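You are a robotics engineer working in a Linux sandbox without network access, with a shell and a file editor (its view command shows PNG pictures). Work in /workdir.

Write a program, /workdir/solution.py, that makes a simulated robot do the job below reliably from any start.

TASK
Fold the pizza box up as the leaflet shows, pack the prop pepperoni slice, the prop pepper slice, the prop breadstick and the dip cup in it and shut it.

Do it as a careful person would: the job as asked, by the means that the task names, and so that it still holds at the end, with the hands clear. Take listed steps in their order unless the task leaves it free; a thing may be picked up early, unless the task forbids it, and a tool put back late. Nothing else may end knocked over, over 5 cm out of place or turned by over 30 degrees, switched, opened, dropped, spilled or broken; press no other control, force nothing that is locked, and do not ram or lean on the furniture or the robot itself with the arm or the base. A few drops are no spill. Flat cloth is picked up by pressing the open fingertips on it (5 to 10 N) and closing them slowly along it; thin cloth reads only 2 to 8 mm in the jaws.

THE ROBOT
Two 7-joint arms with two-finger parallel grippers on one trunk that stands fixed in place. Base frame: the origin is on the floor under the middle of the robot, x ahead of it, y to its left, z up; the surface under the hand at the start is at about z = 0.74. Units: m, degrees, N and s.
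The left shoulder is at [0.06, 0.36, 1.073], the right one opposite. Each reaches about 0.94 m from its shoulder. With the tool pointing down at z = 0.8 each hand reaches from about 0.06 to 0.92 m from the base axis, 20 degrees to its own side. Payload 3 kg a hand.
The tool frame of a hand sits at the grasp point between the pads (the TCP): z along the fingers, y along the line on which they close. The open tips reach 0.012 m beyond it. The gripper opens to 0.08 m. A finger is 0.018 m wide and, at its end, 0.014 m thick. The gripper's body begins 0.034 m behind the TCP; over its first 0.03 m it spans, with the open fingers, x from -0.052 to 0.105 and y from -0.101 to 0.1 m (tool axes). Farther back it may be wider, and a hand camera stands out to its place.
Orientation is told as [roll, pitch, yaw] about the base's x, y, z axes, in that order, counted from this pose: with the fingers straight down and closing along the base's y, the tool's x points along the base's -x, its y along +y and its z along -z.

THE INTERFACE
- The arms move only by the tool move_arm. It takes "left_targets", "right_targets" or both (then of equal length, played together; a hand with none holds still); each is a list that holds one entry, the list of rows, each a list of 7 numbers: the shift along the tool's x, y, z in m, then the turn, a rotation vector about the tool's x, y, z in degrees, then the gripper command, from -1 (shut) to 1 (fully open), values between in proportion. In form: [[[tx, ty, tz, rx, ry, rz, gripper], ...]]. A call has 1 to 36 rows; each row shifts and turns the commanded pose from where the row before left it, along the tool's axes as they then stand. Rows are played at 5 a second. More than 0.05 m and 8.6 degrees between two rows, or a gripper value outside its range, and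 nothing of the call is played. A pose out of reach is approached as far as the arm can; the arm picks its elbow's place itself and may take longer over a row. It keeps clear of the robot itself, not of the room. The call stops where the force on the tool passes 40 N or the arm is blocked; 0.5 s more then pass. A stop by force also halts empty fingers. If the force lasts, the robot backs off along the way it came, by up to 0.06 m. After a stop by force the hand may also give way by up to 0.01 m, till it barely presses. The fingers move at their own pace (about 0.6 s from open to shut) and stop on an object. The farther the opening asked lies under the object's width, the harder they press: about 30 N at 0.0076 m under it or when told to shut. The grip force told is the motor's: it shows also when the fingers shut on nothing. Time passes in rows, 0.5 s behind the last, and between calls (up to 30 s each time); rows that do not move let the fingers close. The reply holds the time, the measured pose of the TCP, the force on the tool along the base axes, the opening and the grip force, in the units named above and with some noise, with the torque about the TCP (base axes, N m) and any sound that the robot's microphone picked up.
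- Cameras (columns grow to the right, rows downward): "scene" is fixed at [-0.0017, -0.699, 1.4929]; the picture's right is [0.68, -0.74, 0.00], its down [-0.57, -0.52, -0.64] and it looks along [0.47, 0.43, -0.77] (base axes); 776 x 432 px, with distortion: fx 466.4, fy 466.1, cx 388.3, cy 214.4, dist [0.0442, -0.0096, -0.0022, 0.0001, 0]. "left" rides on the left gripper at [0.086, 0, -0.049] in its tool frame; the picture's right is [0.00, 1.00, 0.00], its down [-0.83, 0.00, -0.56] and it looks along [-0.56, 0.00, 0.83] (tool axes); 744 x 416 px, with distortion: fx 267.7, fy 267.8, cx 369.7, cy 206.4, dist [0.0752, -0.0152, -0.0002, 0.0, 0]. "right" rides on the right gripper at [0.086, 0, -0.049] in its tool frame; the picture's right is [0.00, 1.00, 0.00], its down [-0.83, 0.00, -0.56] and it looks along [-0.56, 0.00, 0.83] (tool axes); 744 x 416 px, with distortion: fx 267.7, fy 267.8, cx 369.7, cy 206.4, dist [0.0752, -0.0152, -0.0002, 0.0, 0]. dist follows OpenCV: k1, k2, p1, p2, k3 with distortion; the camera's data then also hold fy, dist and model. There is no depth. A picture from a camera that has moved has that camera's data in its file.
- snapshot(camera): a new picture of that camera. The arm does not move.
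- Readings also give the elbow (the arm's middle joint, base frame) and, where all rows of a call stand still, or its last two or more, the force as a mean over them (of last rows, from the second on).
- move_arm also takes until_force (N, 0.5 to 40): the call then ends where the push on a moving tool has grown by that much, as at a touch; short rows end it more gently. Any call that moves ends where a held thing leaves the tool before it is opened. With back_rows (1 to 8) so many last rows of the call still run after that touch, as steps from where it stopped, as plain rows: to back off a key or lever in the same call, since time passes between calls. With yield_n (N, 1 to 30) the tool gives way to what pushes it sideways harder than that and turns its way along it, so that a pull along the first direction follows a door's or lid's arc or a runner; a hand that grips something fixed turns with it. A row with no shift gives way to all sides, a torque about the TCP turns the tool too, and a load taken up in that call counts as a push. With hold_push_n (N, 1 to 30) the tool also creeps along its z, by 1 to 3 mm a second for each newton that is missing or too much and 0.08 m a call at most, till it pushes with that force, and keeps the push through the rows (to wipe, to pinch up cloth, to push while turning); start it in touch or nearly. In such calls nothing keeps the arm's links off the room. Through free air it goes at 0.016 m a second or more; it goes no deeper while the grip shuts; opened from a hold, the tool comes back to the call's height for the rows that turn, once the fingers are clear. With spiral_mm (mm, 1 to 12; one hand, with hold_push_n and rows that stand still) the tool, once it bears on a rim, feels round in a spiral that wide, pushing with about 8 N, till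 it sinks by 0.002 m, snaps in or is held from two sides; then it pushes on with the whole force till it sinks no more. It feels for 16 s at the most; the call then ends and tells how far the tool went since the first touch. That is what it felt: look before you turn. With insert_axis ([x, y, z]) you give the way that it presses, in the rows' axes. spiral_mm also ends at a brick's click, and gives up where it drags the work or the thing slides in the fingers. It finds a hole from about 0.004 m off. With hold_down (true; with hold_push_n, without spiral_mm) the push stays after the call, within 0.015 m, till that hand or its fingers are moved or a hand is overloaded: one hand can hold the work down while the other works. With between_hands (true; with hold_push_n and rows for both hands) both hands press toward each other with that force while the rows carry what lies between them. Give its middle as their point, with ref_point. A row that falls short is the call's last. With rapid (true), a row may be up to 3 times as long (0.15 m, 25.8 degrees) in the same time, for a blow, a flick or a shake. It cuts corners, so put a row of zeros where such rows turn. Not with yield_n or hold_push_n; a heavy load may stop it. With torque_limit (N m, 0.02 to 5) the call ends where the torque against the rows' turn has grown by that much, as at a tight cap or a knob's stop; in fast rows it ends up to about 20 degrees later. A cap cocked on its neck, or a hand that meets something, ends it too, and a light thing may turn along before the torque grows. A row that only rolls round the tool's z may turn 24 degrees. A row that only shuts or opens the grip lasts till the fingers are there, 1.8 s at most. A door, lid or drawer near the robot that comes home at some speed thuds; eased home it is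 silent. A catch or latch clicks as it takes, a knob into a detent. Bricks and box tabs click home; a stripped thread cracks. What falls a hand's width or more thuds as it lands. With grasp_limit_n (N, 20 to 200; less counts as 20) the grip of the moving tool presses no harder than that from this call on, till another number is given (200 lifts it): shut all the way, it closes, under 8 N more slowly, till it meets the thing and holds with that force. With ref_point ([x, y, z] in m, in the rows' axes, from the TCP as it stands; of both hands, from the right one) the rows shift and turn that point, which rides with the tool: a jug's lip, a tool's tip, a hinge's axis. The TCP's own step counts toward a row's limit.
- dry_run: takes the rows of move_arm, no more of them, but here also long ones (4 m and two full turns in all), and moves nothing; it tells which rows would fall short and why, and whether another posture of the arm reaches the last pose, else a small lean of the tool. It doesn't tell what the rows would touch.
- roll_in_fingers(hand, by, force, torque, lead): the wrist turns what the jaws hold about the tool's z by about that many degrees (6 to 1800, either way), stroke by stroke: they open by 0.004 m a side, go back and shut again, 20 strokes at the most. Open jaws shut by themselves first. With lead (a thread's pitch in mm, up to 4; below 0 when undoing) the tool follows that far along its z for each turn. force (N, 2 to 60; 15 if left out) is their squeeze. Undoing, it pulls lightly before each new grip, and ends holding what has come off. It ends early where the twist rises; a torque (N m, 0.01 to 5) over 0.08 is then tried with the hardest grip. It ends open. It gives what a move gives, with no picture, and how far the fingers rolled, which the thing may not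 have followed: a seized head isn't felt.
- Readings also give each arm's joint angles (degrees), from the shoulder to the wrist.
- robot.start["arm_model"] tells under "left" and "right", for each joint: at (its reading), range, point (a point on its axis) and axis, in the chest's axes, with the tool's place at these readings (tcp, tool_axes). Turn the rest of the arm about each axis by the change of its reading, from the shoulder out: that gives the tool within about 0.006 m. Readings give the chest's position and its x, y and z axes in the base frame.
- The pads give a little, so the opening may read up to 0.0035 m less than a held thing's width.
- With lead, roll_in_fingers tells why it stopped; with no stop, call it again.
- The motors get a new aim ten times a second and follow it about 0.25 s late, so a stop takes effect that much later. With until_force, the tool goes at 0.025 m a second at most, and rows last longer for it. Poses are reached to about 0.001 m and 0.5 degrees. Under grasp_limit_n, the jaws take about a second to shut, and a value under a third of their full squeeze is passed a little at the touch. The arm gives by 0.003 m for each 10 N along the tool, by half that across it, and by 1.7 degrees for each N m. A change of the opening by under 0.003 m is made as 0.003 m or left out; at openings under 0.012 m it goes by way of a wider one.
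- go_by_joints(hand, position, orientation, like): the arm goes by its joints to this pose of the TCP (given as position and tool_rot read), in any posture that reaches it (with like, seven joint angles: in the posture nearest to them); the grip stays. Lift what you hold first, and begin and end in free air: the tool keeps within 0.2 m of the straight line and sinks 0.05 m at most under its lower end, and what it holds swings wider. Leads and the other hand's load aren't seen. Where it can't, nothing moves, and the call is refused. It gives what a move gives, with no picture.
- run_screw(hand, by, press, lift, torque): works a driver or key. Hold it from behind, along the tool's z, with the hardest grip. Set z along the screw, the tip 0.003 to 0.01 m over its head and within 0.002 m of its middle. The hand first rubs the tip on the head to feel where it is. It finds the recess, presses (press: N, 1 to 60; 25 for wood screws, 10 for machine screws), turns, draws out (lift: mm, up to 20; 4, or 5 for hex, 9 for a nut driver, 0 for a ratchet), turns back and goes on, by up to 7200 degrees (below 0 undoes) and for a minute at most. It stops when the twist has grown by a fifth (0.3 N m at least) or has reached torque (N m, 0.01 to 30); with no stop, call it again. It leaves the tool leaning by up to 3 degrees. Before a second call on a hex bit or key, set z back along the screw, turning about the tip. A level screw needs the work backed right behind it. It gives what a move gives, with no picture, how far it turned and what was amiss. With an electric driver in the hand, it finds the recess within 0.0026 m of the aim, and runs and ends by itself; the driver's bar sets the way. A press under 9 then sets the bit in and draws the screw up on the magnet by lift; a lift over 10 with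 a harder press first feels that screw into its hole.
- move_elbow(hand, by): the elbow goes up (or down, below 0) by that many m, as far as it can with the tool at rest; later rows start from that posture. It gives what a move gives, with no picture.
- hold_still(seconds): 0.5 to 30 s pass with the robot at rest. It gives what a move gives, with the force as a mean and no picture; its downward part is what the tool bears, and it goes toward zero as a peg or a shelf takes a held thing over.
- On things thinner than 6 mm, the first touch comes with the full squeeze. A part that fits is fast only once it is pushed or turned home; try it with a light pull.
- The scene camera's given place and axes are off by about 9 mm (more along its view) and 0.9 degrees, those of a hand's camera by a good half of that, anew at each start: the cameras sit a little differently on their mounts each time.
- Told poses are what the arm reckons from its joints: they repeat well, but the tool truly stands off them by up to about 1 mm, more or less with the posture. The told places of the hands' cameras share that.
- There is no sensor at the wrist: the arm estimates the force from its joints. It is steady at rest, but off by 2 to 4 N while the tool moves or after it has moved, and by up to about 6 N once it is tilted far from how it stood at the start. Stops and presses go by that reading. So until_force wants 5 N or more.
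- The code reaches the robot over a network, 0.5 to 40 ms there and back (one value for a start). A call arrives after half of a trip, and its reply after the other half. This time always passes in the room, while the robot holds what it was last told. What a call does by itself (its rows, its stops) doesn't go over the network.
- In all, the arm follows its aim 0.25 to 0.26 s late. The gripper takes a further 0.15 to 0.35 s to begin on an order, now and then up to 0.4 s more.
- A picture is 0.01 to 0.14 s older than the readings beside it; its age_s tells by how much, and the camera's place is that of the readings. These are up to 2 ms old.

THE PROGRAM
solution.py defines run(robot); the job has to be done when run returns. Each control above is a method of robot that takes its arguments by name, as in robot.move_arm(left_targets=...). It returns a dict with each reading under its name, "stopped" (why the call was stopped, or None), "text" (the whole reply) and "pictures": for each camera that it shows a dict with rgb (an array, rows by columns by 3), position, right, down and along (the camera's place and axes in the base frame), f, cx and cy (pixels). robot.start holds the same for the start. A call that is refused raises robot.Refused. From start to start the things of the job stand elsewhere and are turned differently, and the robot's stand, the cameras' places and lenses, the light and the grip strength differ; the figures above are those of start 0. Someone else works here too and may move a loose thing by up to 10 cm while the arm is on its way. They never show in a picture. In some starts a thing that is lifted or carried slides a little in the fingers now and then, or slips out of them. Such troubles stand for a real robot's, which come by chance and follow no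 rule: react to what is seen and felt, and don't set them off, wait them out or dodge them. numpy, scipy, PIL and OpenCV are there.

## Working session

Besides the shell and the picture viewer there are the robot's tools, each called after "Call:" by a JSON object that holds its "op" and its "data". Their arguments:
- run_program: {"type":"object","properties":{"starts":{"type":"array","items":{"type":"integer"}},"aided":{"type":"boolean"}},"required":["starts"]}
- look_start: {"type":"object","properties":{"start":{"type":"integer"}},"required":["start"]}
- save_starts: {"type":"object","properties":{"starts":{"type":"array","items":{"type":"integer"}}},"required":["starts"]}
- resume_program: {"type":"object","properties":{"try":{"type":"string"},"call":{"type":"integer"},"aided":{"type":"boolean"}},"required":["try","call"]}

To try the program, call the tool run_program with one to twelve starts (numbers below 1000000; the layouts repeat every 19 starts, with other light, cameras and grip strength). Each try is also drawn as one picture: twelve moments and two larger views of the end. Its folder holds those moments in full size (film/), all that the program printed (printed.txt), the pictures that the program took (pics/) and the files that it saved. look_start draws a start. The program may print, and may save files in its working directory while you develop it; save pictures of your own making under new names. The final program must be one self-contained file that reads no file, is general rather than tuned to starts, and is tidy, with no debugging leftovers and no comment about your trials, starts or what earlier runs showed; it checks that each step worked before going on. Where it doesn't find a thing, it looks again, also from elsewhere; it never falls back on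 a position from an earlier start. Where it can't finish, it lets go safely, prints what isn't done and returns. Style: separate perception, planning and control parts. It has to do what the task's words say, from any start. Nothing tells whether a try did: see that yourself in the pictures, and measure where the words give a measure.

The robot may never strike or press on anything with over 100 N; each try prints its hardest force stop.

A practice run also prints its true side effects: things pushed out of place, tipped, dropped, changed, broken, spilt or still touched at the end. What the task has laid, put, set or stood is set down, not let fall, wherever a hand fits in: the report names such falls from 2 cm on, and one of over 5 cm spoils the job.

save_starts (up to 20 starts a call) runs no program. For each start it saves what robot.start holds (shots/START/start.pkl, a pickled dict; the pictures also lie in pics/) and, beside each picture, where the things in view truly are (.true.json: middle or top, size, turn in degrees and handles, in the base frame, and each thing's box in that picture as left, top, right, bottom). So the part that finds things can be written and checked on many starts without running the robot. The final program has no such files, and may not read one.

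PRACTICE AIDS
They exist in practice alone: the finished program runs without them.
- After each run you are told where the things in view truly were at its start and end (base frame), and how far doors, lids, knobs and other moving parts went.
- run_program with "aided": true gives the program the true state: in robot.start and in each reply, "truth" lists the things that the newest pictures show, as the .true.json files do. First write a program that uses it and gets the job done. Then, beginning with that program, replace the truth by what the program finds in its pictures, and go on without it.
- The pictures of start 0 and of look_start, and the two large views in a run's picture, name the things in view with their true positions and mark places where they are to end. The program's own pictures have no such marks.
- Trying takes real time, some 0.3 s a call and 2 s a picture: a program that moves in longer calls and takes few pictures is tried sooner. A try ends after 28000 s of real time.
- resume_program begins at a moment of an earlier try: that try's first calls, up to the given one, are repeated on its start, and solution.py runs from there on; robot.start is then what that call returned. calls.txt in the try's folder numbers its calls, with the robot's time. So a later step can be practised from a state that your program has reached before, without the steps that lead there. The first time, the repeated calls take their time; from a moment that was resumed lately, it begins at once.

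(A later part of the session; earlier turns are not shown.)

```bash
cd /workdir; cat src/e_job.py; cat dev/hook.py
```

```text
# ======================================================================================
# The job
# ======================================================================================

FRONT = ('front wall', 'wall top', 'inner wall')
FRONT_SHAPES = ((0, 0), (8, 8), (25, 25), (45, 45), (80, 10), (55, 50), (32, 72), (70, 70), (70, 108), (87, 93))
TRAY_LOCKED = dict.fromkeys(FRONT + ('near wall', 'far wall', 'near front ear', 'far front ear'), 89.5)
KEPT_SHARE = 0.57       # of a fold, once the card has sprung back
LEAST_ANGLE = {'wall': 74, 'ear': 72, 'flap': 70, 'wing': 88}


def guesses(box, crease):
    """The states of the panels beyond a crease among which a look chooses."""
    ears = [name for name in CREASES if PANELS[name].parent == crease and 'ear' in name.split()]
    if ears and max(box.angles[ear] for ear in ears) < 20:
        return [{crease: a, **dict.fromkeys(ears, -bent)} for a in range(0, 100, 3) for bent in (0, 6, 12, 17)
                if a > 60 or not bent]
    if crease == 'front wall':
        return [dict(zip(FRONT, (a, *shape))) for a in range(0, 100, 4) for shape in FRONT_SHAPES]
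    if crease == 'back wall':
        return [{'back wall': min(90, 0.78 * total) + d, 'lid': total - min(90, 0.78 * total) - d}
                for total in range(0, 188, 2) for d in (-20, -10, 0) if min(90, 0.78 * total) + d >= 0]
    return [{crease: a} for a in range(0, 130, 3)]


class Job:
    """Looks, decides what is to be done next, has it done and looks again."""

    def __init__(self, robot):
        self.arms = Arms(robot)
        self.hands = Hands(self.arms)
        self.box = self.table = self.places = None
        self.props, self.packed, self.in_sight = {}, set(), set()

    def steps(self):
        return [('find the blank and the props', self.survey),
                ('lay the blank out', self.lay_out),
                ('fold the side walls', self.fold_sides),
                ('fold the ears', self.fold_ears),
                ('fold the front wall', self.fold_front),
                ('fold the flap and the wings', self.fold_lid_rim),
                ('stand the lid up', self.raise_lid),
                ('pack the props', self.pack),
                ('shut the box', self.shut)]

    # --- Looking

    def views_from(self, poses):
        self.hands.go(poses, self.box or Box(0, 0, 0))
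        return [self.arms.view(hand) for hand in poses]

    def notice(self, views, wanted='', grid=Grid((550, 50), 560, 1.5)):
        """Take note of the props not yet packed that the views show; is the wanted one among them?

        A slice that lies face down is taken for the wanted one.
        """
        seen = best_sightings(views, grid, self.box, self.table.edge_room(grid.points) > 4,
                              [self.props[kind] for kind in self.packed])
        if 'slice' in seen and 'slice' in wanted:
            seen.setdefault(wanted, seen['slice']._replace(kind=wanted))
        for kind in (seen.keys() & KINDS.keys()) - self.packed:
            self.props[kind] = seen[kind]
            self.in_sight.add(kind)
        return wanted in seen

    def survey(self):
        views = []
        for wide in (0, 1, -0.6):
            for poses in survey_poses(wide):
                views += self.views_from(poses)
            box = search_box(views[-6:], Box(550, -150, 0), 400, range(-180, 180, 6))
            self.arms.mounts[:] = 0
            box, share = fit_box(views, box, reaches=(16, 10, 6, 4, 3, 2), mounts=self.arms.mounts)
            if share > 0.55:
                self.box, self.table = box, Table(views, box)
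                self.hands.table = self.table
                self.places = working_places(self.table)
                self.notice(views)
                if len(self.props) == len(KINDS):
                    return
            views = views if share > 0.55 else []
        raise Unfinished('the blank or a prop is nowhere to be seen')

    def calibrate(self):
        views = [view for poses in calibration_poses(self.box) + [viewing_poses(self.box)]
                 for view in self.views_from(poses)]
        mounts = self.arms.mounts.copy()
        box, share = fit_box(views, self.box, reaches=(8, 5, 3, 2, 2), mounts=self.arms.mounts)
        if share < 0.65:
            self.arms.mounts[:] = mounts
            raise Setback('the close views of the blank do not agree')
        self.box = box

    def look(self, *creases):
        """See where the box is now, and how these creases stand."""
        for higher in (0, 0, 60, 110):
            poses = {hand: shifted(pose, higher * Z) for hand, pose in viewing_poses(self.box).items()}
            views = self.views_from(poses)
            box, share = self.estimate(views, self.box, creases)
            if share < 0.6:
                found = search_box(views, box, 150 + higher, range(-48, 49, 4))
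                found = fit_box(views, found, reaches=(16, 10, 6, 4))[0]
                box, share = max((box, share), self.estimate(views, found, creases), key=lambda e: e[1])
            if share > 0.45:
                moved = np.linalg.norm((box.pose - self.box.pose) * [1, 1, 3])
                self.box = box
                if moved < 50:
                    self.notice(views[:1])
                    return
        raise Unfinished('the box is not to be seen')

    @staticmethod
    def estimate(views, box, creases):
        box = fit_box(views, box, reaches=(10, 5, 3))[0]
        for crease in creases:
            box = search_creases(views, box, crease, guesses(box, crease))
        return fit_box(views, box, [name for name in CREASES if abs(box.angles[name]) > 4], (4, 3, 2, 2))

    def find_prop(self, kind):
        """Look for a prop in the tray, then all over the table."""
        for rounds in [[tray_view(self.box)]] + [survey_poses(wide) for wide in (0, 1, -0.6)]:
            if self.notice([view for poses in rounds for view in self.views_from(poses)], kind):
                return
        raise Unseen(f'the {kind} is nowhere to be seen')

    # --- Trying

    def achieve(self, what, is_done, action, creases=(), tries=4):
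        """Repeat an action, which is told the number of its try, until a look shows that it is done."""
        for attempt in range(tries):
            if is_done():
                return
            try:
                action(attempt)
            except Setback as setback:
                print(f'{what}: {setback}')
                self.hands.back_off()
            self.look(*creases)
        if not is_done():
            raise Unfinished(f'could not {what}')

    def stands(self, name):
        return self.box.angles[name] > LEAST_ANGLE[name.split()[-1]]

    def front_state(self):
        curl = self.box.angles['wall top'] + self.box.angles['inner wall']
        if curl > 130 and self.stands('front wall'):
            return 'rolled'
        return 'curled' if curl > 60 and self.box.angles['front wall'] > 30 else 'flat'

    # --- Keeping the box and the props where the hands can work

    def places_ahead(self):
        return self.places[2 if self.stands('near wing') else 1 if self.front_state() == 'rolled' else 0:]

    def others(self, kind):
        return [prop for name, prop in self.props.items() if name != kind]

    def grasp_for(self, kind):
        return plan_grasp(self.props[kind], self.box, self.others(kind), self.table)

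    def approach(self, kind):
        """Go above a prop, look at it from there and return its grasp."""
        for _ in range(4):
            place, grasp = self.props[kind].pose[:2], self.grasp_for(kind)
            if grasp is None:
                self.find_prop(kind)
                continue
            above = drawn_back(grasp.pose)
            self.hands.make_way(grasp.hand, [above])
            self.arms.move(grasp.hand, [standoff(above, self.table), above, above])
            if not self.notice([self.arms.view(grasp.hand)], kind, Grid(place, 260, 1.2)):
                self.find_prop(kind)
            elif np.linalg.norm(self.props[kind].pose[:2] - place) < 12:
                again = self.grasp_for(kind)
                if again and again.hand == grasp.hand:
                    return again
        raise Setback(f'no hand can get at the {kind}')

    def move_prop(self, grasp, goal, opening):
        prop, hand = self.props[goal.kind], grasp.hand
        pose = carried_to(grasp, prop, goal)
        height = 34 if max(self.box.angles.values()) < 10 else 64
        self.hands.pick_up(prop, grasp, height - prop.z)
        self.hands.carry(hand, [standoff(self.arms.command[hand], self.table), shifted(pose, (height - goal.z) * Z)])
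        self.hands.set_down(hand, pose, min(OPEN, opening))
        self.props[goal.kind] = goal
        self.in_sight.discard(goal.kind)

    def park(self, kind, grasp):
        room = working_room(self.box, self.places_ahead(), self.table.grid)
        goal = plan_parking(grasp, self.props[kind], self.others(kind), room, self.table)
        if goal is None:
            raise Unfinished(f'there is no room for the {kind}')
        self.move_prop(grasp, goal, grasp.width + 14)

    def in_the_way(self):
        """The props that lie in the working room."""
        grid = self.table.grid
        room = grid.distance(working_room(self.box, self.places_ahead(), grid))
        return [kind for kind, prop in self.props.items() if grid.look_up(room, prop.hull).min() < 4]

    def clear_room(self):
        def park_all(_):
            for kind in sorted(self.in_the_way(), key=lambda name: -self.props[name].pose[1]):
                self.park(kind, self.approach(kind))

        self.achieve('clear the props away', lambda: not self.in_the_way(), park_all, tries=5)

    def keep_place(self):
        """Clear the working room, and bring the box to its place if it is not there."""
        def is_there():
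            return np.all(np.abs(self.box.pose - goal) < [14, 18, 4])

        def bring(_):
            self.clear_room()
            if self.stands('near wall'):
                self.hands.drag(self.box, 'front wall' if self.front_state() == 'rolled' else 'near wall', goal)
                self.box = self.box.moved_to(goal)
                return
            scene = self.box, goal, self.table, self.props.values()
            push = plan_push(*scene, failed) or plan_push(*scene)
            if push is None:
                raise Unfinished('the blank cannot be pushed to where both hands reach it')
            failed.append((push.hand, push.spot))
            self.hands.push(push.hand, push.path, self.box)
            failed.pop()
            self.box = push.result

        goal, failed = self.places_ahead()[0], []
        self.clear_room()
        self.achieve('bring the box to its place', is_there, bring, tries=12)

    # --- The steps

    def lay_out(self):
        self.look()
        self.keep_place()
        calibrated = []
        self.achieve('measure the blank', lambda: calibrated, lambda _: calibrated.append(self.calibrate()))

    def fold(self, name):
        def action(attempt):
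            self.keep_place()
            self.hands.fold(self.box, name, min(attempt, 2), 4 * attempt if self.box.angles[name] > 60 else 0)
            self.box = self.box.folded({name: KEPT_SHARE * FOLDS[name].peak})

        self.achieve(f'fold the {name}', lambda: self.stands(name), action, [name], tries=5)

    def fold_sides(self):
        self.fold('near wall')
        self.fold('far wall')

    def fold_ears(self):
        for end in ('front', 'back'):
            ears = [f'{side} {end} ear' for side in ('far', 'near')]

            def action(attempt):
                self.keep_place()
                self.hands.fold_ears(self.box, end, [ear for ear in ears if not self.stands(ear)], 5 * attempt)

            self.achieve(f'fold the {end} ears', lambda: all(map(self.stands, ears)), action, ears)

    def fold_front(self):
        def action(_):
            if self.front_state() != 'rolled':
                self.keep_place()
            self.hands.fold_front(self.box, self.front_state())
            self.box = self.box.folded(TRAY_LOCKED)
            presses.append(self.arms.clicks)
            if self.arms.clicks >= 2:
                loose.clear()

        def is_locked():
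            return not loose or (len(presses) >= 3 and self.front_state() == 'rolled')

        presses, loose = [], ['near wall', 'far wall', 'front wall']
        self.achieve('lock the front wall', is_locked, action, loose, tries=6)

    def fold_lid_rim(self):
        for name in ('flap', 'near wing', 'far wing'):
            self.fold(name)

    def lid_angle(self):
        return self.box.angles['back wall'] + self.box.angles['lid']

    def raise_lid(self):
        def action(_):
            self.keep_place()
            self.hands.raise_lid(self.box)
            self.box = self.box.folded({'back wall': 40, 'lid': 11})

        self.achieve('stand the lid up', lambda: self.lid_angle() > 40, action, ['back wall'])

    def pack(self):
        for kind in KINDS:
            self.put_in(kind)
            self.packed.add(kind)

    def put_in(self, kind):
        """Set a prop down in the tray. One that has fallen in is set down anew if a hand can get at it."""
        def is_in():
            return (kind in self.in_sight and self.box.holds(self.props[kind])
                    and ('laid' in progress or not self.grasp_for(kind)))

        def action(_):
            grasp = self.approach(kind)
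            if not grasp.upright:
                self.park(kind, grasp)
                return
            goal = plan_packing(grasp, self.props[kind], self.box, self.others(kind))
            if goal is None:
                raise Unfinished(f'there is no room in the tray for the {kind}')
            progress.add('taken')
            self.move_prop(grasp, goal, grasp.width + 6)
            progress.add('laid')
            self.notice([self.arms.view(grasp.hand)], kind, Grid(self.box.origin, 200, 1.2))

        progress = set()
        try:
            self.achieve(f'pack the {kind}', is_in, action, tries=6)
        except Unseen:
            if not progress:
                raise
            print(f'Not sure: the {kind} was taken to the tray and is off the table, but cannot be made out in it.')

    def shut(self):
        def action(_):
            self.hands.shut_lid(self.box)

        self.achieve('shut the lid', lambda: self.lid_angle() > 175, action, ['back wall'])


def run(robot):
    job = Job(robot)
    steps = job.steps()
    for done, (_, step) in enumerate(steps):
        try:
            step()
        except (Setback, Unfinished) as reason:
            job.hands.back_off()
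            print(f'Stopped: {reason}. Not done: {", ".join(name for name, _ in steps[done:])}.')
            return
    print('The box is folded, packed and shut.')


# ---- development hook ----
import pickle, time, traceback, os
np.set_printoptions(precision=1, suppress=True, linewidth=200)
TN={'left side':'far wall','right side':'near wall','left front ear':'far front ear','right front ear':'near front ear','left back ear':'far back ear','right back ear':'near back ear','front wall':'front wall','wall top':'wall top','inner wall':'inner wall','back wall':'back wall','lid':'lid','left lid wing':'far wing','right lid wing':'near wing','lid flap':'flap'}
AB=dict(zip(TN.values(),'FS NS FFE NFE FBE NBE Fr Top In Bk Lid FW NW Fl'.split()))
TP={'far wall':(91.5,0),'near wall':(-91.5,0),'front wall':(0,96.5),'back wall':(0,-96.5),'lid':(0,-147.5),'wall top':(0,147.7),'inner wall':(0,154.4),'flap':(0,-330),'far wing':(86.9,-239.5),'near wing':(-86.9,-239.5),
 'far back ear':(117.7,-93.2),'near back ear':(-117.7,-93.2),'far front ear':(117.7,93.2),'near front ear':(-117.7,93.2)}
class Spy:
    def __init__(s,r,n0=0):
        s.r=r; s.start=r.start; s.Refused=r.Refused; s.n=n0; s.th={}; s.ang=dict.fromkeys(CREASES,0.); s.log=[]; s.w={}; s.trace=[]; s.clock=0; s.told={}; s.aided='truth' in r.start
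    def __getattr__(s,name):
        f=getattr(s.r,name)
        def g(**kw):
            o=f(**kw); s.n+=1
            if name=='snapshot':
                for t in o.get('truth',[]):
                    s.th[t['name']]=t
                    if t['name'][10:] in TN and 'now' in t: s.ang[TN[t['name'][10:]]]=t['now']
                s.log.append((s.n,kw['camera'],o.get('truth'),dict(s.w)))
            else:
                s.clock=o.get('clock',s.clock); s.w={k:v for k,v in o.items() if k.startswith(('left_','right_'))}
                fr=[x for x in traceback.extract_stack()[:-1] if x.name not in ('touch','move','move_both','grip','wait','knead','<module>')][-1]
                n=s.n; ch=''
                if s.aided and FULL:
                    for t in s.r.dry_run(left_targets=[[[0.]*7]]).get('truth',[]):
                        k=TN.get(t['name'][10:])
                        if k and 'now' in t:
                            s.ang[k]=t['now']
                            if abs(t['now']-s.told.get(k,0))>1.5: s.told[k]=t['now']; ch+=f" {AB[k]}={t['now']:.0f}"
                        elif 'centre' in t and (t['name']=='pizza box' or not t['name'].startswith(('pizza','leaf'))):
                            c=np.array([*(np.array(t['centre'])*1000-TABLE_ORIGIN),t.get('yaw',0)]); k=t['name'].replace('prop ','')[:9]
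                            if np.abs(wrap(c-s.told.get(k,0*c))).max()>1.5: s.told[k]=c; ch+=f" {k}{np.int32(np.round(c))}"
                    s.n+=1
                s.trace.append(f"{n} {fr.name}:{fr.lineno} t={s.clock:.0f} "+' '.join(f"{h[0]} {np.array(o[h+'_position'])*1000-TABLE_ORIGIN} F{np.array(o[h+'_force'])} w{o[h+'_gripper_width']*1000:.1f}" for h in HANDS)+' J'+' '.join(str(np.int32(np.round(o[h+'_joint angles']))).replace('  ',' ').replace('  ',' ') for h in HANDS)+ch+' '+' | '.join(l for l in o['text'].split('\n') if l.strip() and not l.startswith(('left_','right_','clock','chest','right joints','left joints','stops so far')))[:200])
            return o
        return g
    def true_box(s):
        b0=Box(0,0,0,s.ang); fr=b0.frames(); a=[];b=[]
        for n,t in s.th.items():
            k=TN.get(n[10:])
            if n=='pizza box': a.append((0,0)); b.append(t['centre'][:2])
            elif k and 'pivot' in t: R,o=fr[PANELS[k].parent]; a.append((R@[*TP[k],1.4]+o)[:2]); b.append(t['pivot'][:2])
        if len(a)<3: return None
        a=np.array(a,float); b=np.array(b)*1000; a0=a-a.mean(0); b0=b-b.mean(0)
        y=np.degrees(np.arctan2((a0[:,0]*b0[:,1]-a0[:,1]*b0[:,0]).sum(),(a0*b0).sum()))
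        return Box(*(b.mean(0)-turn(Z,y)[:2,:2]@a.mean(0)),y,s.ang)
def note(line): open('looks.txt','a').write(line+'\n')
def run(robot):
    st=pickle.load(open(RESUME,'rb')) if RESUME else None
    spy=Spy(robot,st['n'] if st else 0); t0=time.time()
    if st: spy.start=spy.hold_still(seconds=0.5); spy.ang=st['ang']
    job=Job(spy); cur=[0]; shown={}; shares=[]
    if st:
        job.arms.mounts[:]=st['mounts']; job.box=Box(*st['pose'],st['angles']); job.table=Table.__new__(Table); job.table.__dict__.update(st['table']); job.table.grid=Grid((550,-100),800,4.0)
        job.hands.table=job.table; job.places=working_places(job.table); job.props={k:Prop(*p) for k,p in st['props'].items()}; job.packed=set(st['packed']); job.props.update({k:Prop(*p,CARD) for k,p in st['packed'].items()} if isinstance(st['packed'],dict) else {}); job.arms.clicks=st['clicks']
        shown.update(job.box.angles)
    def save():
        tb={k:(np.float16(v) if k.startswith('from') else v) for k,v in job.table.__dict__.items() if k!='grid'}
        if not os.path.exists('table.pkl'): pickle.dump(tb,open('table.pkl','wb'))
        pickle.dump(dict(n=spy.n,ang=spy.ang,mounts=job.arms.mounts,pose=job.box.pose,angles=job.box.angles,props={k:tuple(p) for k,p in job.props.items()},packed=set(job.packed),clicks=job.arms.clicks,step=cur[0]),open(f'state_{spy.n}.pkl','wb'))
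    def report(tag):
        tb=spy.true_box(); b=job.box
        ch=[c for c in CREASES if abs(b.angles[c]-shown.get(c,0))>8 or (tb and abs(b.angles[c]-tb.angles[c])>12)]; shown.update({c:b.angles[c] for c in ch})
        line=f"#{spy.n} t{spy.clock:.0f} {tag} q{shares[-1] if shares else 0:.2f} {b.pose}"+(f" err{b.pose-tb.pose} " if tb else ' ')+' '.join(f"{AB[c]}={b.angles[c]:.0f}"+(f"/{tb.angles[c]:.0f}" if tb else '') for c in ch)
        note(line)
        save()
    look,est=job.look,job.estimate
    def estimate(*a):
        r=est(*a); shares.append(r[1]); return r
    def look2(*c,**k):
        spy.th={}; look(*c,**k); report('')
    job.look,job.estimate=look2,estimate
    park=job.park
    def park2(kind,grasp):
        prop=job.props[kind]; park(kind,grasp); note(f'  park {kind[:9]} {prop.pose}->{job.props[kind].pose[:2]}'+('' if grasp.upright else f' {grasp.hand} lean w{grasp.width}'))
    job.park=park2
    bo=job.hands.back_off
    def bo2():
        note('   SETBACK '+spy.trace[-1][:400]); bo()
    job.hands.back_off=bo2
    ach=job.achieve
    job.achieve=lambda what,is_done,action,creases=(),tries=4: ach(what,is_done,action,creases,min(tries,TRIES) if creases else tries)
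    pi=job.put_in; job.put_in=lambda k: None if k in job.packed else pi(k)
    PATCH(job,spy)
    steps=job.steps()
    try:
        for i,(name,step) in enumerate(steps):
            if st and i<st['step']: continue
            cur[0]=i; step(); cur[0]=i+1
            if i<2: report(name[:4]+f' mounts {job.arms.mounts.ravel()}'*(i==1)+f' places {job.places[0][0]}'*(i==0))
            else: save()
            if i==STOP: break
        else: print('ALL DONE')
    except (Setback,Unfinished) as e:
        print('STOPPED',name,':',e); job.hands.back_off()
    except SystemExit: pass
    except Exception: print(traceback.format_exc()[-1200:])
    print(f'clicks {job.arms.clicks} cpu {time.process_time():.0f} real {time.time()-t0:.0f}s')
    open('trace.txt','w').write('\n'.join(spy.trace)); pickle.dump(spy.log,open('truth.pkl','wb'))
def PATCH(job,spy): pass
```

```bash
cd /workdir; cat src/d_control.py
```

```text
# ======================================================================================
# Control
# ======================================================================================

class Arms:
    """Moves the hands along paths of poses, and keeps their readings."""

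    def __init__(self, robot):
        self.robot, self.reading = robot, robot.start
        self.command = {hand: self.measured(hand) for hand in HANDS}
        self.mounts = np.zeros((len(HANDS), 6))
        self.clicks = 0

    def measured(self, hand):
        axes = Rotation.from_euler('xyz', self.reading[f'{hand}_tool_rot'], degrees=True).as_matrix() @ DOWN
        return Pose(np.array(self.reading[f'{hand}_position']) * 1000 - TABLE_ORIGIN, axes,
                    self.reading[f'{hand}_gripper_width'] * 1000)

    def support(self, hand):
        """The upward force on a hand."""
        return self.reading[f'{hand}_force'][2]

    def sync(self, hand):
        """Count the next moves from where the hand is measured to be. For free air only."""
        self.command[hand] = self.measured(hand)._replace(opening=self.command[hand].opening)

    def view(self, hand):
        picture = self.robot.snapshot(camera=hand)['pictures'][hand]
        return View(hand, picture, self.mounts[HANDS.index(hand)], finger_shapes(self.measured(hand), 6))

    def rows(self, hand, path, step, swing):
        """The rows that take a hand along a path, and the pose in which they leave it."""
        at, rows, path = self.command[hand], [], list(path)
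        while path:
            goal = path.pop(0)
            if goal.opening is None:
                goal = goal._replace(opening=at.opening)
            yaws = hand_yaw(hand, at.axes), hand_yaw(hand, goal.axes)
            if abs(yaws[0] - yaws[1]) > 120:
                path.insert(0, goal)
                goal = Pose((at.position + goal.position) / 2, hand_axes(np.mean(yaws)), goal.opening)
            shift = goal.position - at.position
            spin = Rotation.from_matrix(at.axes.T @ goal.axes).as_rotvec(degrees=True)
            count = max(1, int(np.ceil(max(np.linalg.norm(shift) / step, np.linalg.norm(spin) / swing) - 1e-6)))
            for done in range(count):
                axes = at.axes @ Rotation.from_rotvec(spin * done / count, degrees=True).as_matrix()
                rows.append([*(shift @ axes / count / 1000), *(spin / count), np.clip(goal.opening / 40 - 1, -1, 1)])
            at = goal
        return rows, at

    def move_both(self, paths, step=45.0, swing=8.0, **options):
        """Play a path for each hand named; raises Setback where a hand is stopped or falls short."""
        plans = {hand: self.rows(hand, path, step, swing) for hand, path in paths.items()}
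        length = max(len(rows) for rows, _ in plans.values())
        for rows, _ in plans.values():
            rows += [[0.0] * 6 + rows[-1][6:]] * (length - len(rows))
        for first in range(0, length, 36):
            targets = {f'{hand}_targets': [np.array(rows[first:first + 36]).tolist()]
                       for hand, (rows, _) in plans.items()}
            try:
                self.take(self.robot.move_arm(**targets, **options))
            except self.robot.Refused as refusal:
                self.halt({})
                raise Setback(f'a move was refused: {refusal}') from refusal
            if self.reading['stopped'] or 'out of reach' in self.reading['text']:
                self.halt({hand: (rows[first][6] + 1) * 40 for hand, (rows, _) in plans.items()})
                raise Setback(self.reading['stopped'] or 'a pose was out of reach')
        self.command.update({hand: end for hand, (_, end) in plans.items()})

    def halt(self, openings):
        for hand in HANDS:
            self.command[hand] = self.measured(hand)._replace(opening=openings.get(hand, self.command[hand].opening))

    def take(self, reading):
        self.reading = reading
        self.clicks += sum(line.count('click') for line in reading['text'].splitlines() if 'heard' in line)

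    def move(self, hand, path, step=45.0, swing=8.0, **options):
        self.move_both({hand: path}, step, swing, **options)

    def touch(self, hand, path, step, force=6):
        """Follow a path until the hand meets something."""
        try:
            self.move(hand, path, step, until_force=force)
        except Setback:
            if not self.reading['stopped'] or self.lost_load():
                raise

    def knead(self, hand, pose):
        """Ease the fingers to a pose on card that gives way, which the robot may take for a lost load."""
        try:
            self.move(hand, [pose] * 3, 6, 5)
        except Setback:
            if not self.lost_load():
                raise

    def lost_load(self):
        return 'left the tool' in str(self.reading['stopped'])

    def swing(self, hand, pose):
        """Go to an upright pose by the joints, in a plain posture. For free air only."""
        try:
            self.take(self.robot.go_by_joints(
                hand=hand, position=((pose.position + TABLE_ORIGIN) / 1000).tolist(),
                orientation=Rotation.from_matrix(pose.axes @ DOWN).as_euler('xyz', degrees=True).tolist(),
                like=plain_posture(hand, pose)))
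        except self.robot.Refused:
            pass
        self.sync(hand)

    def is_twisted(self, hand):
        """Have the upper arm and the forearm rolled out of the plain posture, as they do by and by?"""
        joints = self.reading[f'{hand}_joint angles']
        return max(abs(joints[2]), abs(joints[4])) > 20

    def grip(self, hand, opening, rows=4, **options):
        """Set the fingers with the hand at rest; returns the opening they reach."""
        self.move(hand, [self.command[hand]._replace(opening=opening)] * rows, **options)
        return self.measured(hand).opening

    def wait(self, seconds):
        self.take(self.robot.hold_still(seconds=seconds))

    def lift(self, hand, height=HOVER):
        """Take the load off a hand and raise it straight up."""
        self.move(hand, [shifted(self.measured(hand), 4 * Z)._replace(opening=None),
                         hovering(self.command[hand], height)])


CREASE_SET = 10         # seconds for which a fold is held, so that the crease takes it
FIRM, GENTLE = 200, 20  # limits of the grip


class Hands:
    """The things the hands can do. Each starts and ends with the hands above the work."""

    def __init__(self, arms):
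        self.arms, self.table = arms, None
        self.pressing = {}      # by hand: the shift that takes it off the panel it bends
        self.holding = {}       # by hand: the opening that lets go of the wall it grips
        self.laden = {}         # by hand: the grasp with which it took the prop it carries

    # --- Getting about

    def go(self, poses, box):
        """Bring both hands to poses of their own: first up, then apart, then over."""
        arms, apart = self.arms, {}
        poses = {hand: at_ease(hand, pose) for hand, pose in poses.items()}
        for hand, goal in poses.items():
            at, out = hovering(arms.command[hand]), OUTWARD[hand] * box.axes[:, 1]
            further = max(0, (goal.position - at.position) @ out)
            apart[hand] = [at] + [at_ease(hand, upright(hand, shifted(at, by * out)))
                                  for by in (min(further, 100), further)]
        try:
            for stage in (slice(0, 1), slice(1, 3)):
                arms.move_both({hand: path[stage] for hand, path in apart.items()})
            arms.move_both({hand: [goal, goal] for hand, goal in poses.items()})
            astray = [hand for hand in poses if arms.is_twisted(hand)]
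        except Setback:
            self.back_off()
            astray = poses
        for hand in astray:
            arms.swing(hand, poses[hand])

    def line_up(self, box, poses):
        """Turn each hand to the yaw of its pose well out on its own side of it, at hovering height."""
        beside = {}
        for hand, pose in poses.items():
            v = OUTWARD[hand] * box.from_table(pose.position)[1]
            out = max(120, (140 if hand == 'left' else 260) - v) * OUTWARD[hand] * box.axes[:, 1]
            beside[hand] = [at_ease(hand, upright(hand, shifted(hovering(pose, 150), out)))]
        self.arms.move_both(beside)

    def make_way(self, hand, path):
        """Take the other hand out to its own side if this one's path comes near it."""
        other = HANDS[1 - HANDS.index(hand)]
        y = self.arms.command[other].position[1]
        if min(OUTWARD[other] * (y - pose.position[1]) for pose in path) < 350:
            self.arms.move(other, [Pose(np.array([400, OUTWARD[other] * 540, 300]), hand_axes(0), None)])

    def hover(self, hand, pose, box):
        """Go above a pose, leaning only at the last, and make sure that the box has not moved meanwhile."""
        above = hovering(pose)
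        way = self.arms.command[hand].position - above.position
        near = shifted(above, way * 100 / max(100, np.linalg.norm(way)))
        self.arms.move(hand, [at_ease(hand, upright(hand, near)), above, above])
        seen, share = fit_box([self.arms.view(hand)], box, reaches=(6, 4, 2))
        if share < 0.35 or np.linalg.norm((seen.pose - box.pose) * [1, 1, 3]) > 6:
            raise Setback('the box is not where it was seen')

    def back_off(self):
        """After a setback: set down or let go what is held, and draw the hands out."""
        for action in (self.ease_off, self.put_back, self.let_go, self.draw_out):
            for hand in HANDS:
                try:
                    action(hand)
                except Setback:
                    self.arms.wait(1)

    def ease_off(self, hand):
        if hand in self.pressing:
            self.arms.move(hand, [shifted(self.arms.command[hand], self.pressing.pop(hand))], 8)

    def put_back(self, hand):
        if hand in self.laden:
            pose = self.laden[hand].pose
            self.carry(hand, [hovering(p, 75)._replace(opening=None) for p in (self.arms.command[hand], pose)])
            self.set_down(hand, pose._replace(opening=None), pose.opening)

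    def let_go(self, hand):
        if hand in self.holding:
            self.arms.grip(hand, self.holding.pop(hand), grasp_limit_n=FIRM)

    def draw_out(self, hand):
        at = self.arms.measured(hand)._replace(opening=None)
        out = shifted(at, -50 * at.axes[:, 2])
        above = standoff(hovering(out), self.table) if self.table else hovering(out)
        self.arms.move(hand, [shifted(at, 3 * Z), out, hovering(out), above], 20)
        if OUTWARD[hand] * above.position[1] < 300:
            self.arms.move(hand, [shifted(above, 120 * OUTWARD[hand] * Y)])

    # --- Moving the box

    def push(self, hand, path, box):
        """Push the flat blank along, with the fingertips just clear of the table."""
        arms, start = self.arms, path[0]
        self.make_way(hand, path)
        arms.move(hand, [standoff(hovering(start), self.table)])
        self.hover(hand, start, box)
        arms.move(hand, [shifted(start, 20 * Z), shifted(start, 8 * Z)])
        arms.sync(hand)
        arms.touch(hand, [shifted(start, 3 * Z), shifted(start, -2.5 * Z)], 1)
        level = max(-0.3, arms.measured(hand).position[2] - start.position[2])
        if level > CARD:
            raise Setback('the fingers came down on something')
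        arms.move(hand, [shifted(start, (level + 2.5) * Z)])
        arms.sync(hand)
        arms.move(hand, [shifted(pose, (level + 1.3) * Z) for pose in path], 8, 3)
        back = shifted(path[-1], 5 * unit(path[-2].position - path[-1].position) + 3 * Z)
        arms.move(hand, [back, hovering(back), standoff(hovering(back), self.table)])

    def take_wall(self, box, name):
        """Grip a standing wall; returns the hand and its pose."""
        hand, pose = 'right' if name == 'near wall' else 'left', wall_grip(box, name)
        over = shifted(pose, -4.5 * box.axes[:, 0] * (name == 'near wall'))._replace(opening=32)
        self.hover(hand, over, box)
        self.holding[hand] = 32
        self.arms.move(hand, [over] + [pose._replace(opening=0)] * 5, grasp_limit_n=FIRM)
        return hand, pose

    def drag(self, box, name, goal):
        """Slide the box to a new pose by one of its walls."""
        hand, _ = self.take_wall(box, name)
        poses = [wall_grip(box.moved_to(box.pose + share * (goal - box.pose)), name) for share in (0.5, 1)]
        self.arms.move(hand, poses, 20, 3)
        self.let_go(hand)
        self.arms.lift(hand)

    # --- Folding

    def pin(self, box, pin, against=np.zeros(3), force=27.0):
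        """Press the card on the table, braced against a push that will come along against."""
        arms, hand, pose = self.arms, pin.hand, pin_pose(box, pin)
        self.hover(hand, pose, box)
        arms.move(hand, [shifted(pose, 10 * Z)])
        arms.sync(hand)
        down = 0.3 * unit((SHOULDERS[hand] - pose.position) * [1, 1, 0]) - Z
        arms.move(hand, [shifted(pose, 3 * Z), pose] + [shifted(pose, 10 * down)] * 2, 4)
        pressed = shifted(pose, (10 + np.clip((force - arms.support(hand)) / 2, -3, 7)) * down)
        arms.move(hand, [pressed, shifted(pressed, -2.5 * box.axes @ against)], 1.3)
        if arms.support(hand) < force / 2:
            raise Setback('the card is not pinned')

    def pry(self, hand, crease, bite):
        """Feel for the table and the panel's edge, and lift the edge so that it stays off the table."""
        arms, edge = self.arms, crease.fold.height
        arms.move(hand, [crease.pad(edge + 8, 8)])
        arms.sync(hand)
        arms.move(hand, [crease.pad(edge + 6, z) for z in (3, 1, -1.2)])
        level = crease.pad_offset(arms.measured(hand), edge, 0)[1]
        if level > CARD + 0.4:
            raise Setback('the finger came down on the card')
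        crease.move_by(0, level)
        for more in (0, 0.3, 0.8):
            arms.move(hand, [crease.pad(edge + s, -0.2) for s in (6, 4, 2, 1, 0, -1, -2, -3)])
            crease.move_by(crease.pad_offset(arms.measured(hand), edge, 0)[0] + 0.2, 0)
            up, away = crease.prying(bite + more)
            arms.move(hand, up)
            if np.linalg.norm(arms.measured(hand).position - up[-1].position) > 3:
                arms.wait(3)
                arms.move(hand, away + [crease.back(edge + 12, 30)._replace(opening=None)])
                arms.grip(hand, 0)
                return
            arms.move(hand, away + [crease.pad(edge + 8, 4)])
        raise Setback('the edge slips off the finger')

    def fold(self, box, name, more_bite, more_bend):
        """Lift a panel off the table if it lies flat, and bend it far enough to stay up.

        The right wrist works under the left forearm, so it goes down first and comes up last.
        """
        arms, fold, crease = self.arms, FOLDS[name], Crease(box, name)
        hand, bite, angle = fold.hand, fold.bite + more_bite, box.angles[name]
        ready = crease.pad(fold.height + 8, 20) if angle < 12 else crease.back(fold.height + 12, 30)
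        self.line_up(box, {hand: ready, fold.pin.hand: pin_pose(box, fold.pin)})
        if hand == 'right':
            self.hover(hand, ready, box)
            arms.move(hand, [ready])
        self.pin(box, fold.pin, -crease.outward)
        if hand == 'left':
            arms.move(hand, [hovering(ready)])
            arms.move(hand, [ready], 20)
        self.pressing[hand] = 25 * box.axes @ crease.outward
        if angle < 12:
            self.pry(hand, crease, bite)
        over, away = crease.bending(np.clip(angle - 4, 8, 60), bite - 1.5, fold.peak + more_bend)
        arms.move(hand, over)
        arms.wait(CREASE_SET)
        arms.move(hand, away)
        del self.pressing[hand]
        for hand in HANDS:
            arms.lift(hand)

    def fold_ears(self, box, end, names, more_bend):
        """Sweep the ears of one end in, far enough to stay across the tray."""
        arms, (hand, pin), peak = self.arms, EAR_HANDS[end], EAR_PEAK + more_bend
        self.line_up(box, {hand: ear_pose(box, names[0], 0, 18), pin.hand: pin_pose(box, pin)})
        self.pin(box, pin, force=25)
        for name in names:
            arms.move(hand, [ear_pose(box, name, 0, 18, rise) for rise in (HOVER - 15, 15, 0)])
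            arms.sync(hand)
            for angles in np.split(np.linspace(0, peak, 21), 3):
                arms.move(hand, [ear_pose(box, name, angle) for angle in angles])
            arms.wait(CREASE_SET)
            arms.move(hand, [ear_pose(box, name, angle) for angle in np.linspace(peak, 80, 8)[1:]]
                      + [ear_pose(box, name, 80, 6, rise) for rise in (0, 0, HOVER - 15)])
        arms.lift(pin.hand)

    def fold_front(self, box, state):
        """Take the front wall on from its state (flat, curled or rolled) until its tabs are home."""
        arms = self.arms
        self.line_up(box, {'left': front_back(box, 115, HOVER, 0), 'right': wall_grip(box, 'near wall')})
        _, grip = self.take_wall(box, 'near wall')
        over, down = front_rolling(box)
        if state == 'flat':
            self.raise_front(box, grip)
            for pose in over:
                arms.move('left', [pose], 6, 5)
        elif state == 'curled':
            path = front_righting(box)
            arms.move('left', path[:2])
            arms.move('left', path[2:] + [front_pad(box, 99, 37, 30, 52)], 6, 5)
        else:
            down = [astride_front(box, 18, 32)]
            arms.move('left', [astride_front(box, z, 32) for z in (HOVER, 60)])
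        self.holding['left'] = 32
        for pose in down:
            arms.knead('left', pose)
        self.pinch_front(box)
        self.click_front(box)
        self.let_go('right')
        arms.lift('right')

    def raise_front(self, box, grip):
        """Tip the tray by the right hand's grip, get the left under the inner wall and stand the wall up."""
        arms = self.arms
        arms.move('right', [pitched(box, grip, -END_V, angle) for angle in (3, 6, 9, 11, 13)])
        arms.move('left', [front_back(box, v, z, 25) for v, z in ((235, 110), (222, 34), (187, 34))])
        arms.move('right', [pitched(box, grip, -END_V, angle) for angle in (11, 9, 7, 5, 3, 1.5, 0)])
        up, opening = front_raising(box)
        arms.move('left', up, 10)
        arms.move('left', opening)

    def pinch_front(self, box):
        """Squeeze the inner wall to the front wall, drawing it up so that its tabs clear the bottom."""
        arms = self.arms
        for _ in range(3):
            for z in (15, 18, 21, 24):
                arms.knead('left', astride_front(box, z, 0, 92.5))
                arms.wait(1.5)
                if z > 15 and arms.measured('left').opening < 11:
                    return
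            for z, opening in ((24, 21), (15, 21), (15, 15)):
                arms.knead('left', front_pad(box, 98.5, z, 0, opening))
        raise Setback('the inner wall does not come to the front wall')

    def click_front(self, box):
        """Slide down the pinched wall, which draws the tabs into their slots, and press its top."""
        arms = self.arms
        arms.grip('left', 0, grasp_limit_n=GENTLE)
        pinch, clicks = arms.command['left'], arms.clicks
        for depth in range(3, 22, 3):
            arms.move('left', [shifted(pinch, -depth * Z)] * 2, 1)
            if arms.clicks > clicks + 1 or arms.support('left') > 27:
                break
        arms.move('left', [shifted(arms.measured('left'), -Z)._replace(opening=None)])
        self.let_go('left')
        arms.move('left', [astride_front(box, 80)] + [astride_front(box, z, 0, 90) for z in (80, 80, 80, 60)])
        arms.sync('left')
        arms.move('left', [astride_front(box, 46, v=90)] * 2, 1.5)
        if arms.support('left') < 8:
            raise Setback('the front wall does not stand')
        arms.lift('left')

    def raise_lid(self, box):
        """Tip the box forward to get a hand under the lid, stand the lid up and ease it back."""
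        arms = self.arms
        arms.move('right', [behind_lid(box, -400, 150, 55)])
        _, grip = self.take_wall(box, 'front wall')
        arms.move('left', [pitched(box, grip, 98, -angle) for angle in (3, 6, 9, 12, 15, 17)])
        arms.move('right', [behind_lid(box, v, z, 55) for v, z in ((-380, 130), (-350, 62), (-300, 62))])
        arms.move('left', [pitched(box, grip, 98, -angle) for angle in (12, 9, 6, 3, 1, 0)])
        arms.move('right', [lid_pose(box, *p) for p in (
            (25, 160, 55), (35, 160, 55), (45, 160, 50), (55, 160, 42), (65, 160, 35), (75, 155, 28),
            (90, 155, 20), (100, 150, 15), (110, 150, 10), (118, 150, 5))], 15)
        arms.wait(CREASE_SET)
        arms.move('right', [lid_pose(box, total, 150, lean) for total, lean in (
            (100, 15), (90, 20), (70, 30), (50, 45), (40, 50))], 20)
        arms.move('right', [behind_lid(box, -340, 150, 50), behind_lid(box, -380, 230, 20)])
        self.let_go('left')
        arms.lift('left')

    def shut_lid(self, box):
        """One hand brings the lid over; the other blocks the box, then steers the flap in."""
        def pusher(total, reach=45):
            return lid_pose(box, total, reach, np.clip(175 - total, 5, 50), 7)

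        arms = self.arms
        self.hover('left', before_front(box, 120, 90), box)
        arms.move('left', [before_front(box, v, z) for v, z in ((120, 90), (108, 48), (99.5, 46))])
        arms.move('right', [behind_lid(box, -380, 230, 20), behind_lid(box, -340, 150, 50), pusher(40, 150)])
        arms.move('right', [pusher(*p) for p in ((50, 150), (70, 140), (90, 120), (100, 100), (110, 80),
                                                 (120, 60), (130, 45))], 15)
        arms.move('right', [pusher(total) for total in (140, 146, 152, 158, 161)], 3)
        arms.move('left', [before_front(box, v, z) for v, z in ((112, 52), (112, 90), (78, 90))], 8)
        for total, v, z in ((164, 79, 80), (167, 80, 71), (170, 82, 69), (173, 85, 69)):
            arms.move_both({'right': [pusher(total)], 'left': [before_front(box, v, z)]}, 5)
        arms.move('left', [before_front(box, 115, 75), before_front(box, 230, 100)])
        for total in (178, 184, 188):
            arms.move('right', [pusher(total)], 2)
        arms.wait(CREASE_SET)
        arms.move('right', [pusher(170), pusher(174, 165)], 15)
        arms.move('right', [pusher(183, 165)] * 3, 3)
        arms.lift('right', 200)

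    # --- Moving the props

    def pick_up(self, prop, grasp, height):
        """Take a prop from above it and lift it so far."""
        arms, hand, pose = self.arms, grasp.hand, grasp.pose
        arms.move(hand, [drawn_back(pose)] + [shifted(pose, (30 + 15 * prop.z) * Z)] * 2)
        if filled_share(arms.view(hand), prop) < 0.85:
            raise Setback('the prop is not where it was seen')
        arms.sync(hand)
        arms.move(hand, [pose], 6, until_force=9)
        self.holding[hand] = pose.opening
        if abs(arms.grip(hand, 0, 8, grasp_limit_n=GENTLE) - grasp.width + 2) > 6:
            raise Setback('the fingers did not close on the prop')
        del self.holding[hand]
        self.laden[hand] = grasp
        self.carry(hand, [shifted(pose, height * Z)._replace(opening=None)])

    def carry(self, hand, path, step=20):
        """Move with a prop; in short steps, only until it meets something."""
        arms = self.arms
        try:
            if step < 10:
                arms.touch(hand, path, step, 7)
            else:
                arms.move(hand, path, step, 6)
        finally:
            if arms.lost_load() or arms.measured(hand).opening < self.laden[hand].width - 10:
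                self.holding[hand] = min(OPEN, self.laden.pop(hand).width + 6)
        if hand not in self.laden:
            raise Setback('the prop slipped out')

    def set_down(self, hand, pose, opening):
        """Lower the held prop until it stands, and let go."""
        arms = self.arms
        arms.sync(hand)
        self.carry(hand, [shifted(pose, 6 * Z), shifted(pose, -0.7 * Z)], 5)
        if arms.measured(hand).position[2] > pose.position[2] + 12:
            raise Setback('the prop met something on its way down')
        del self.laden[hand]
        arms.grip(hand, opening, 5)
        arms.move(hand, [hovering(arms.command[hand], 70), hovering(arms.command[hand])], 25, grasp_limit_n=FIRM)
```

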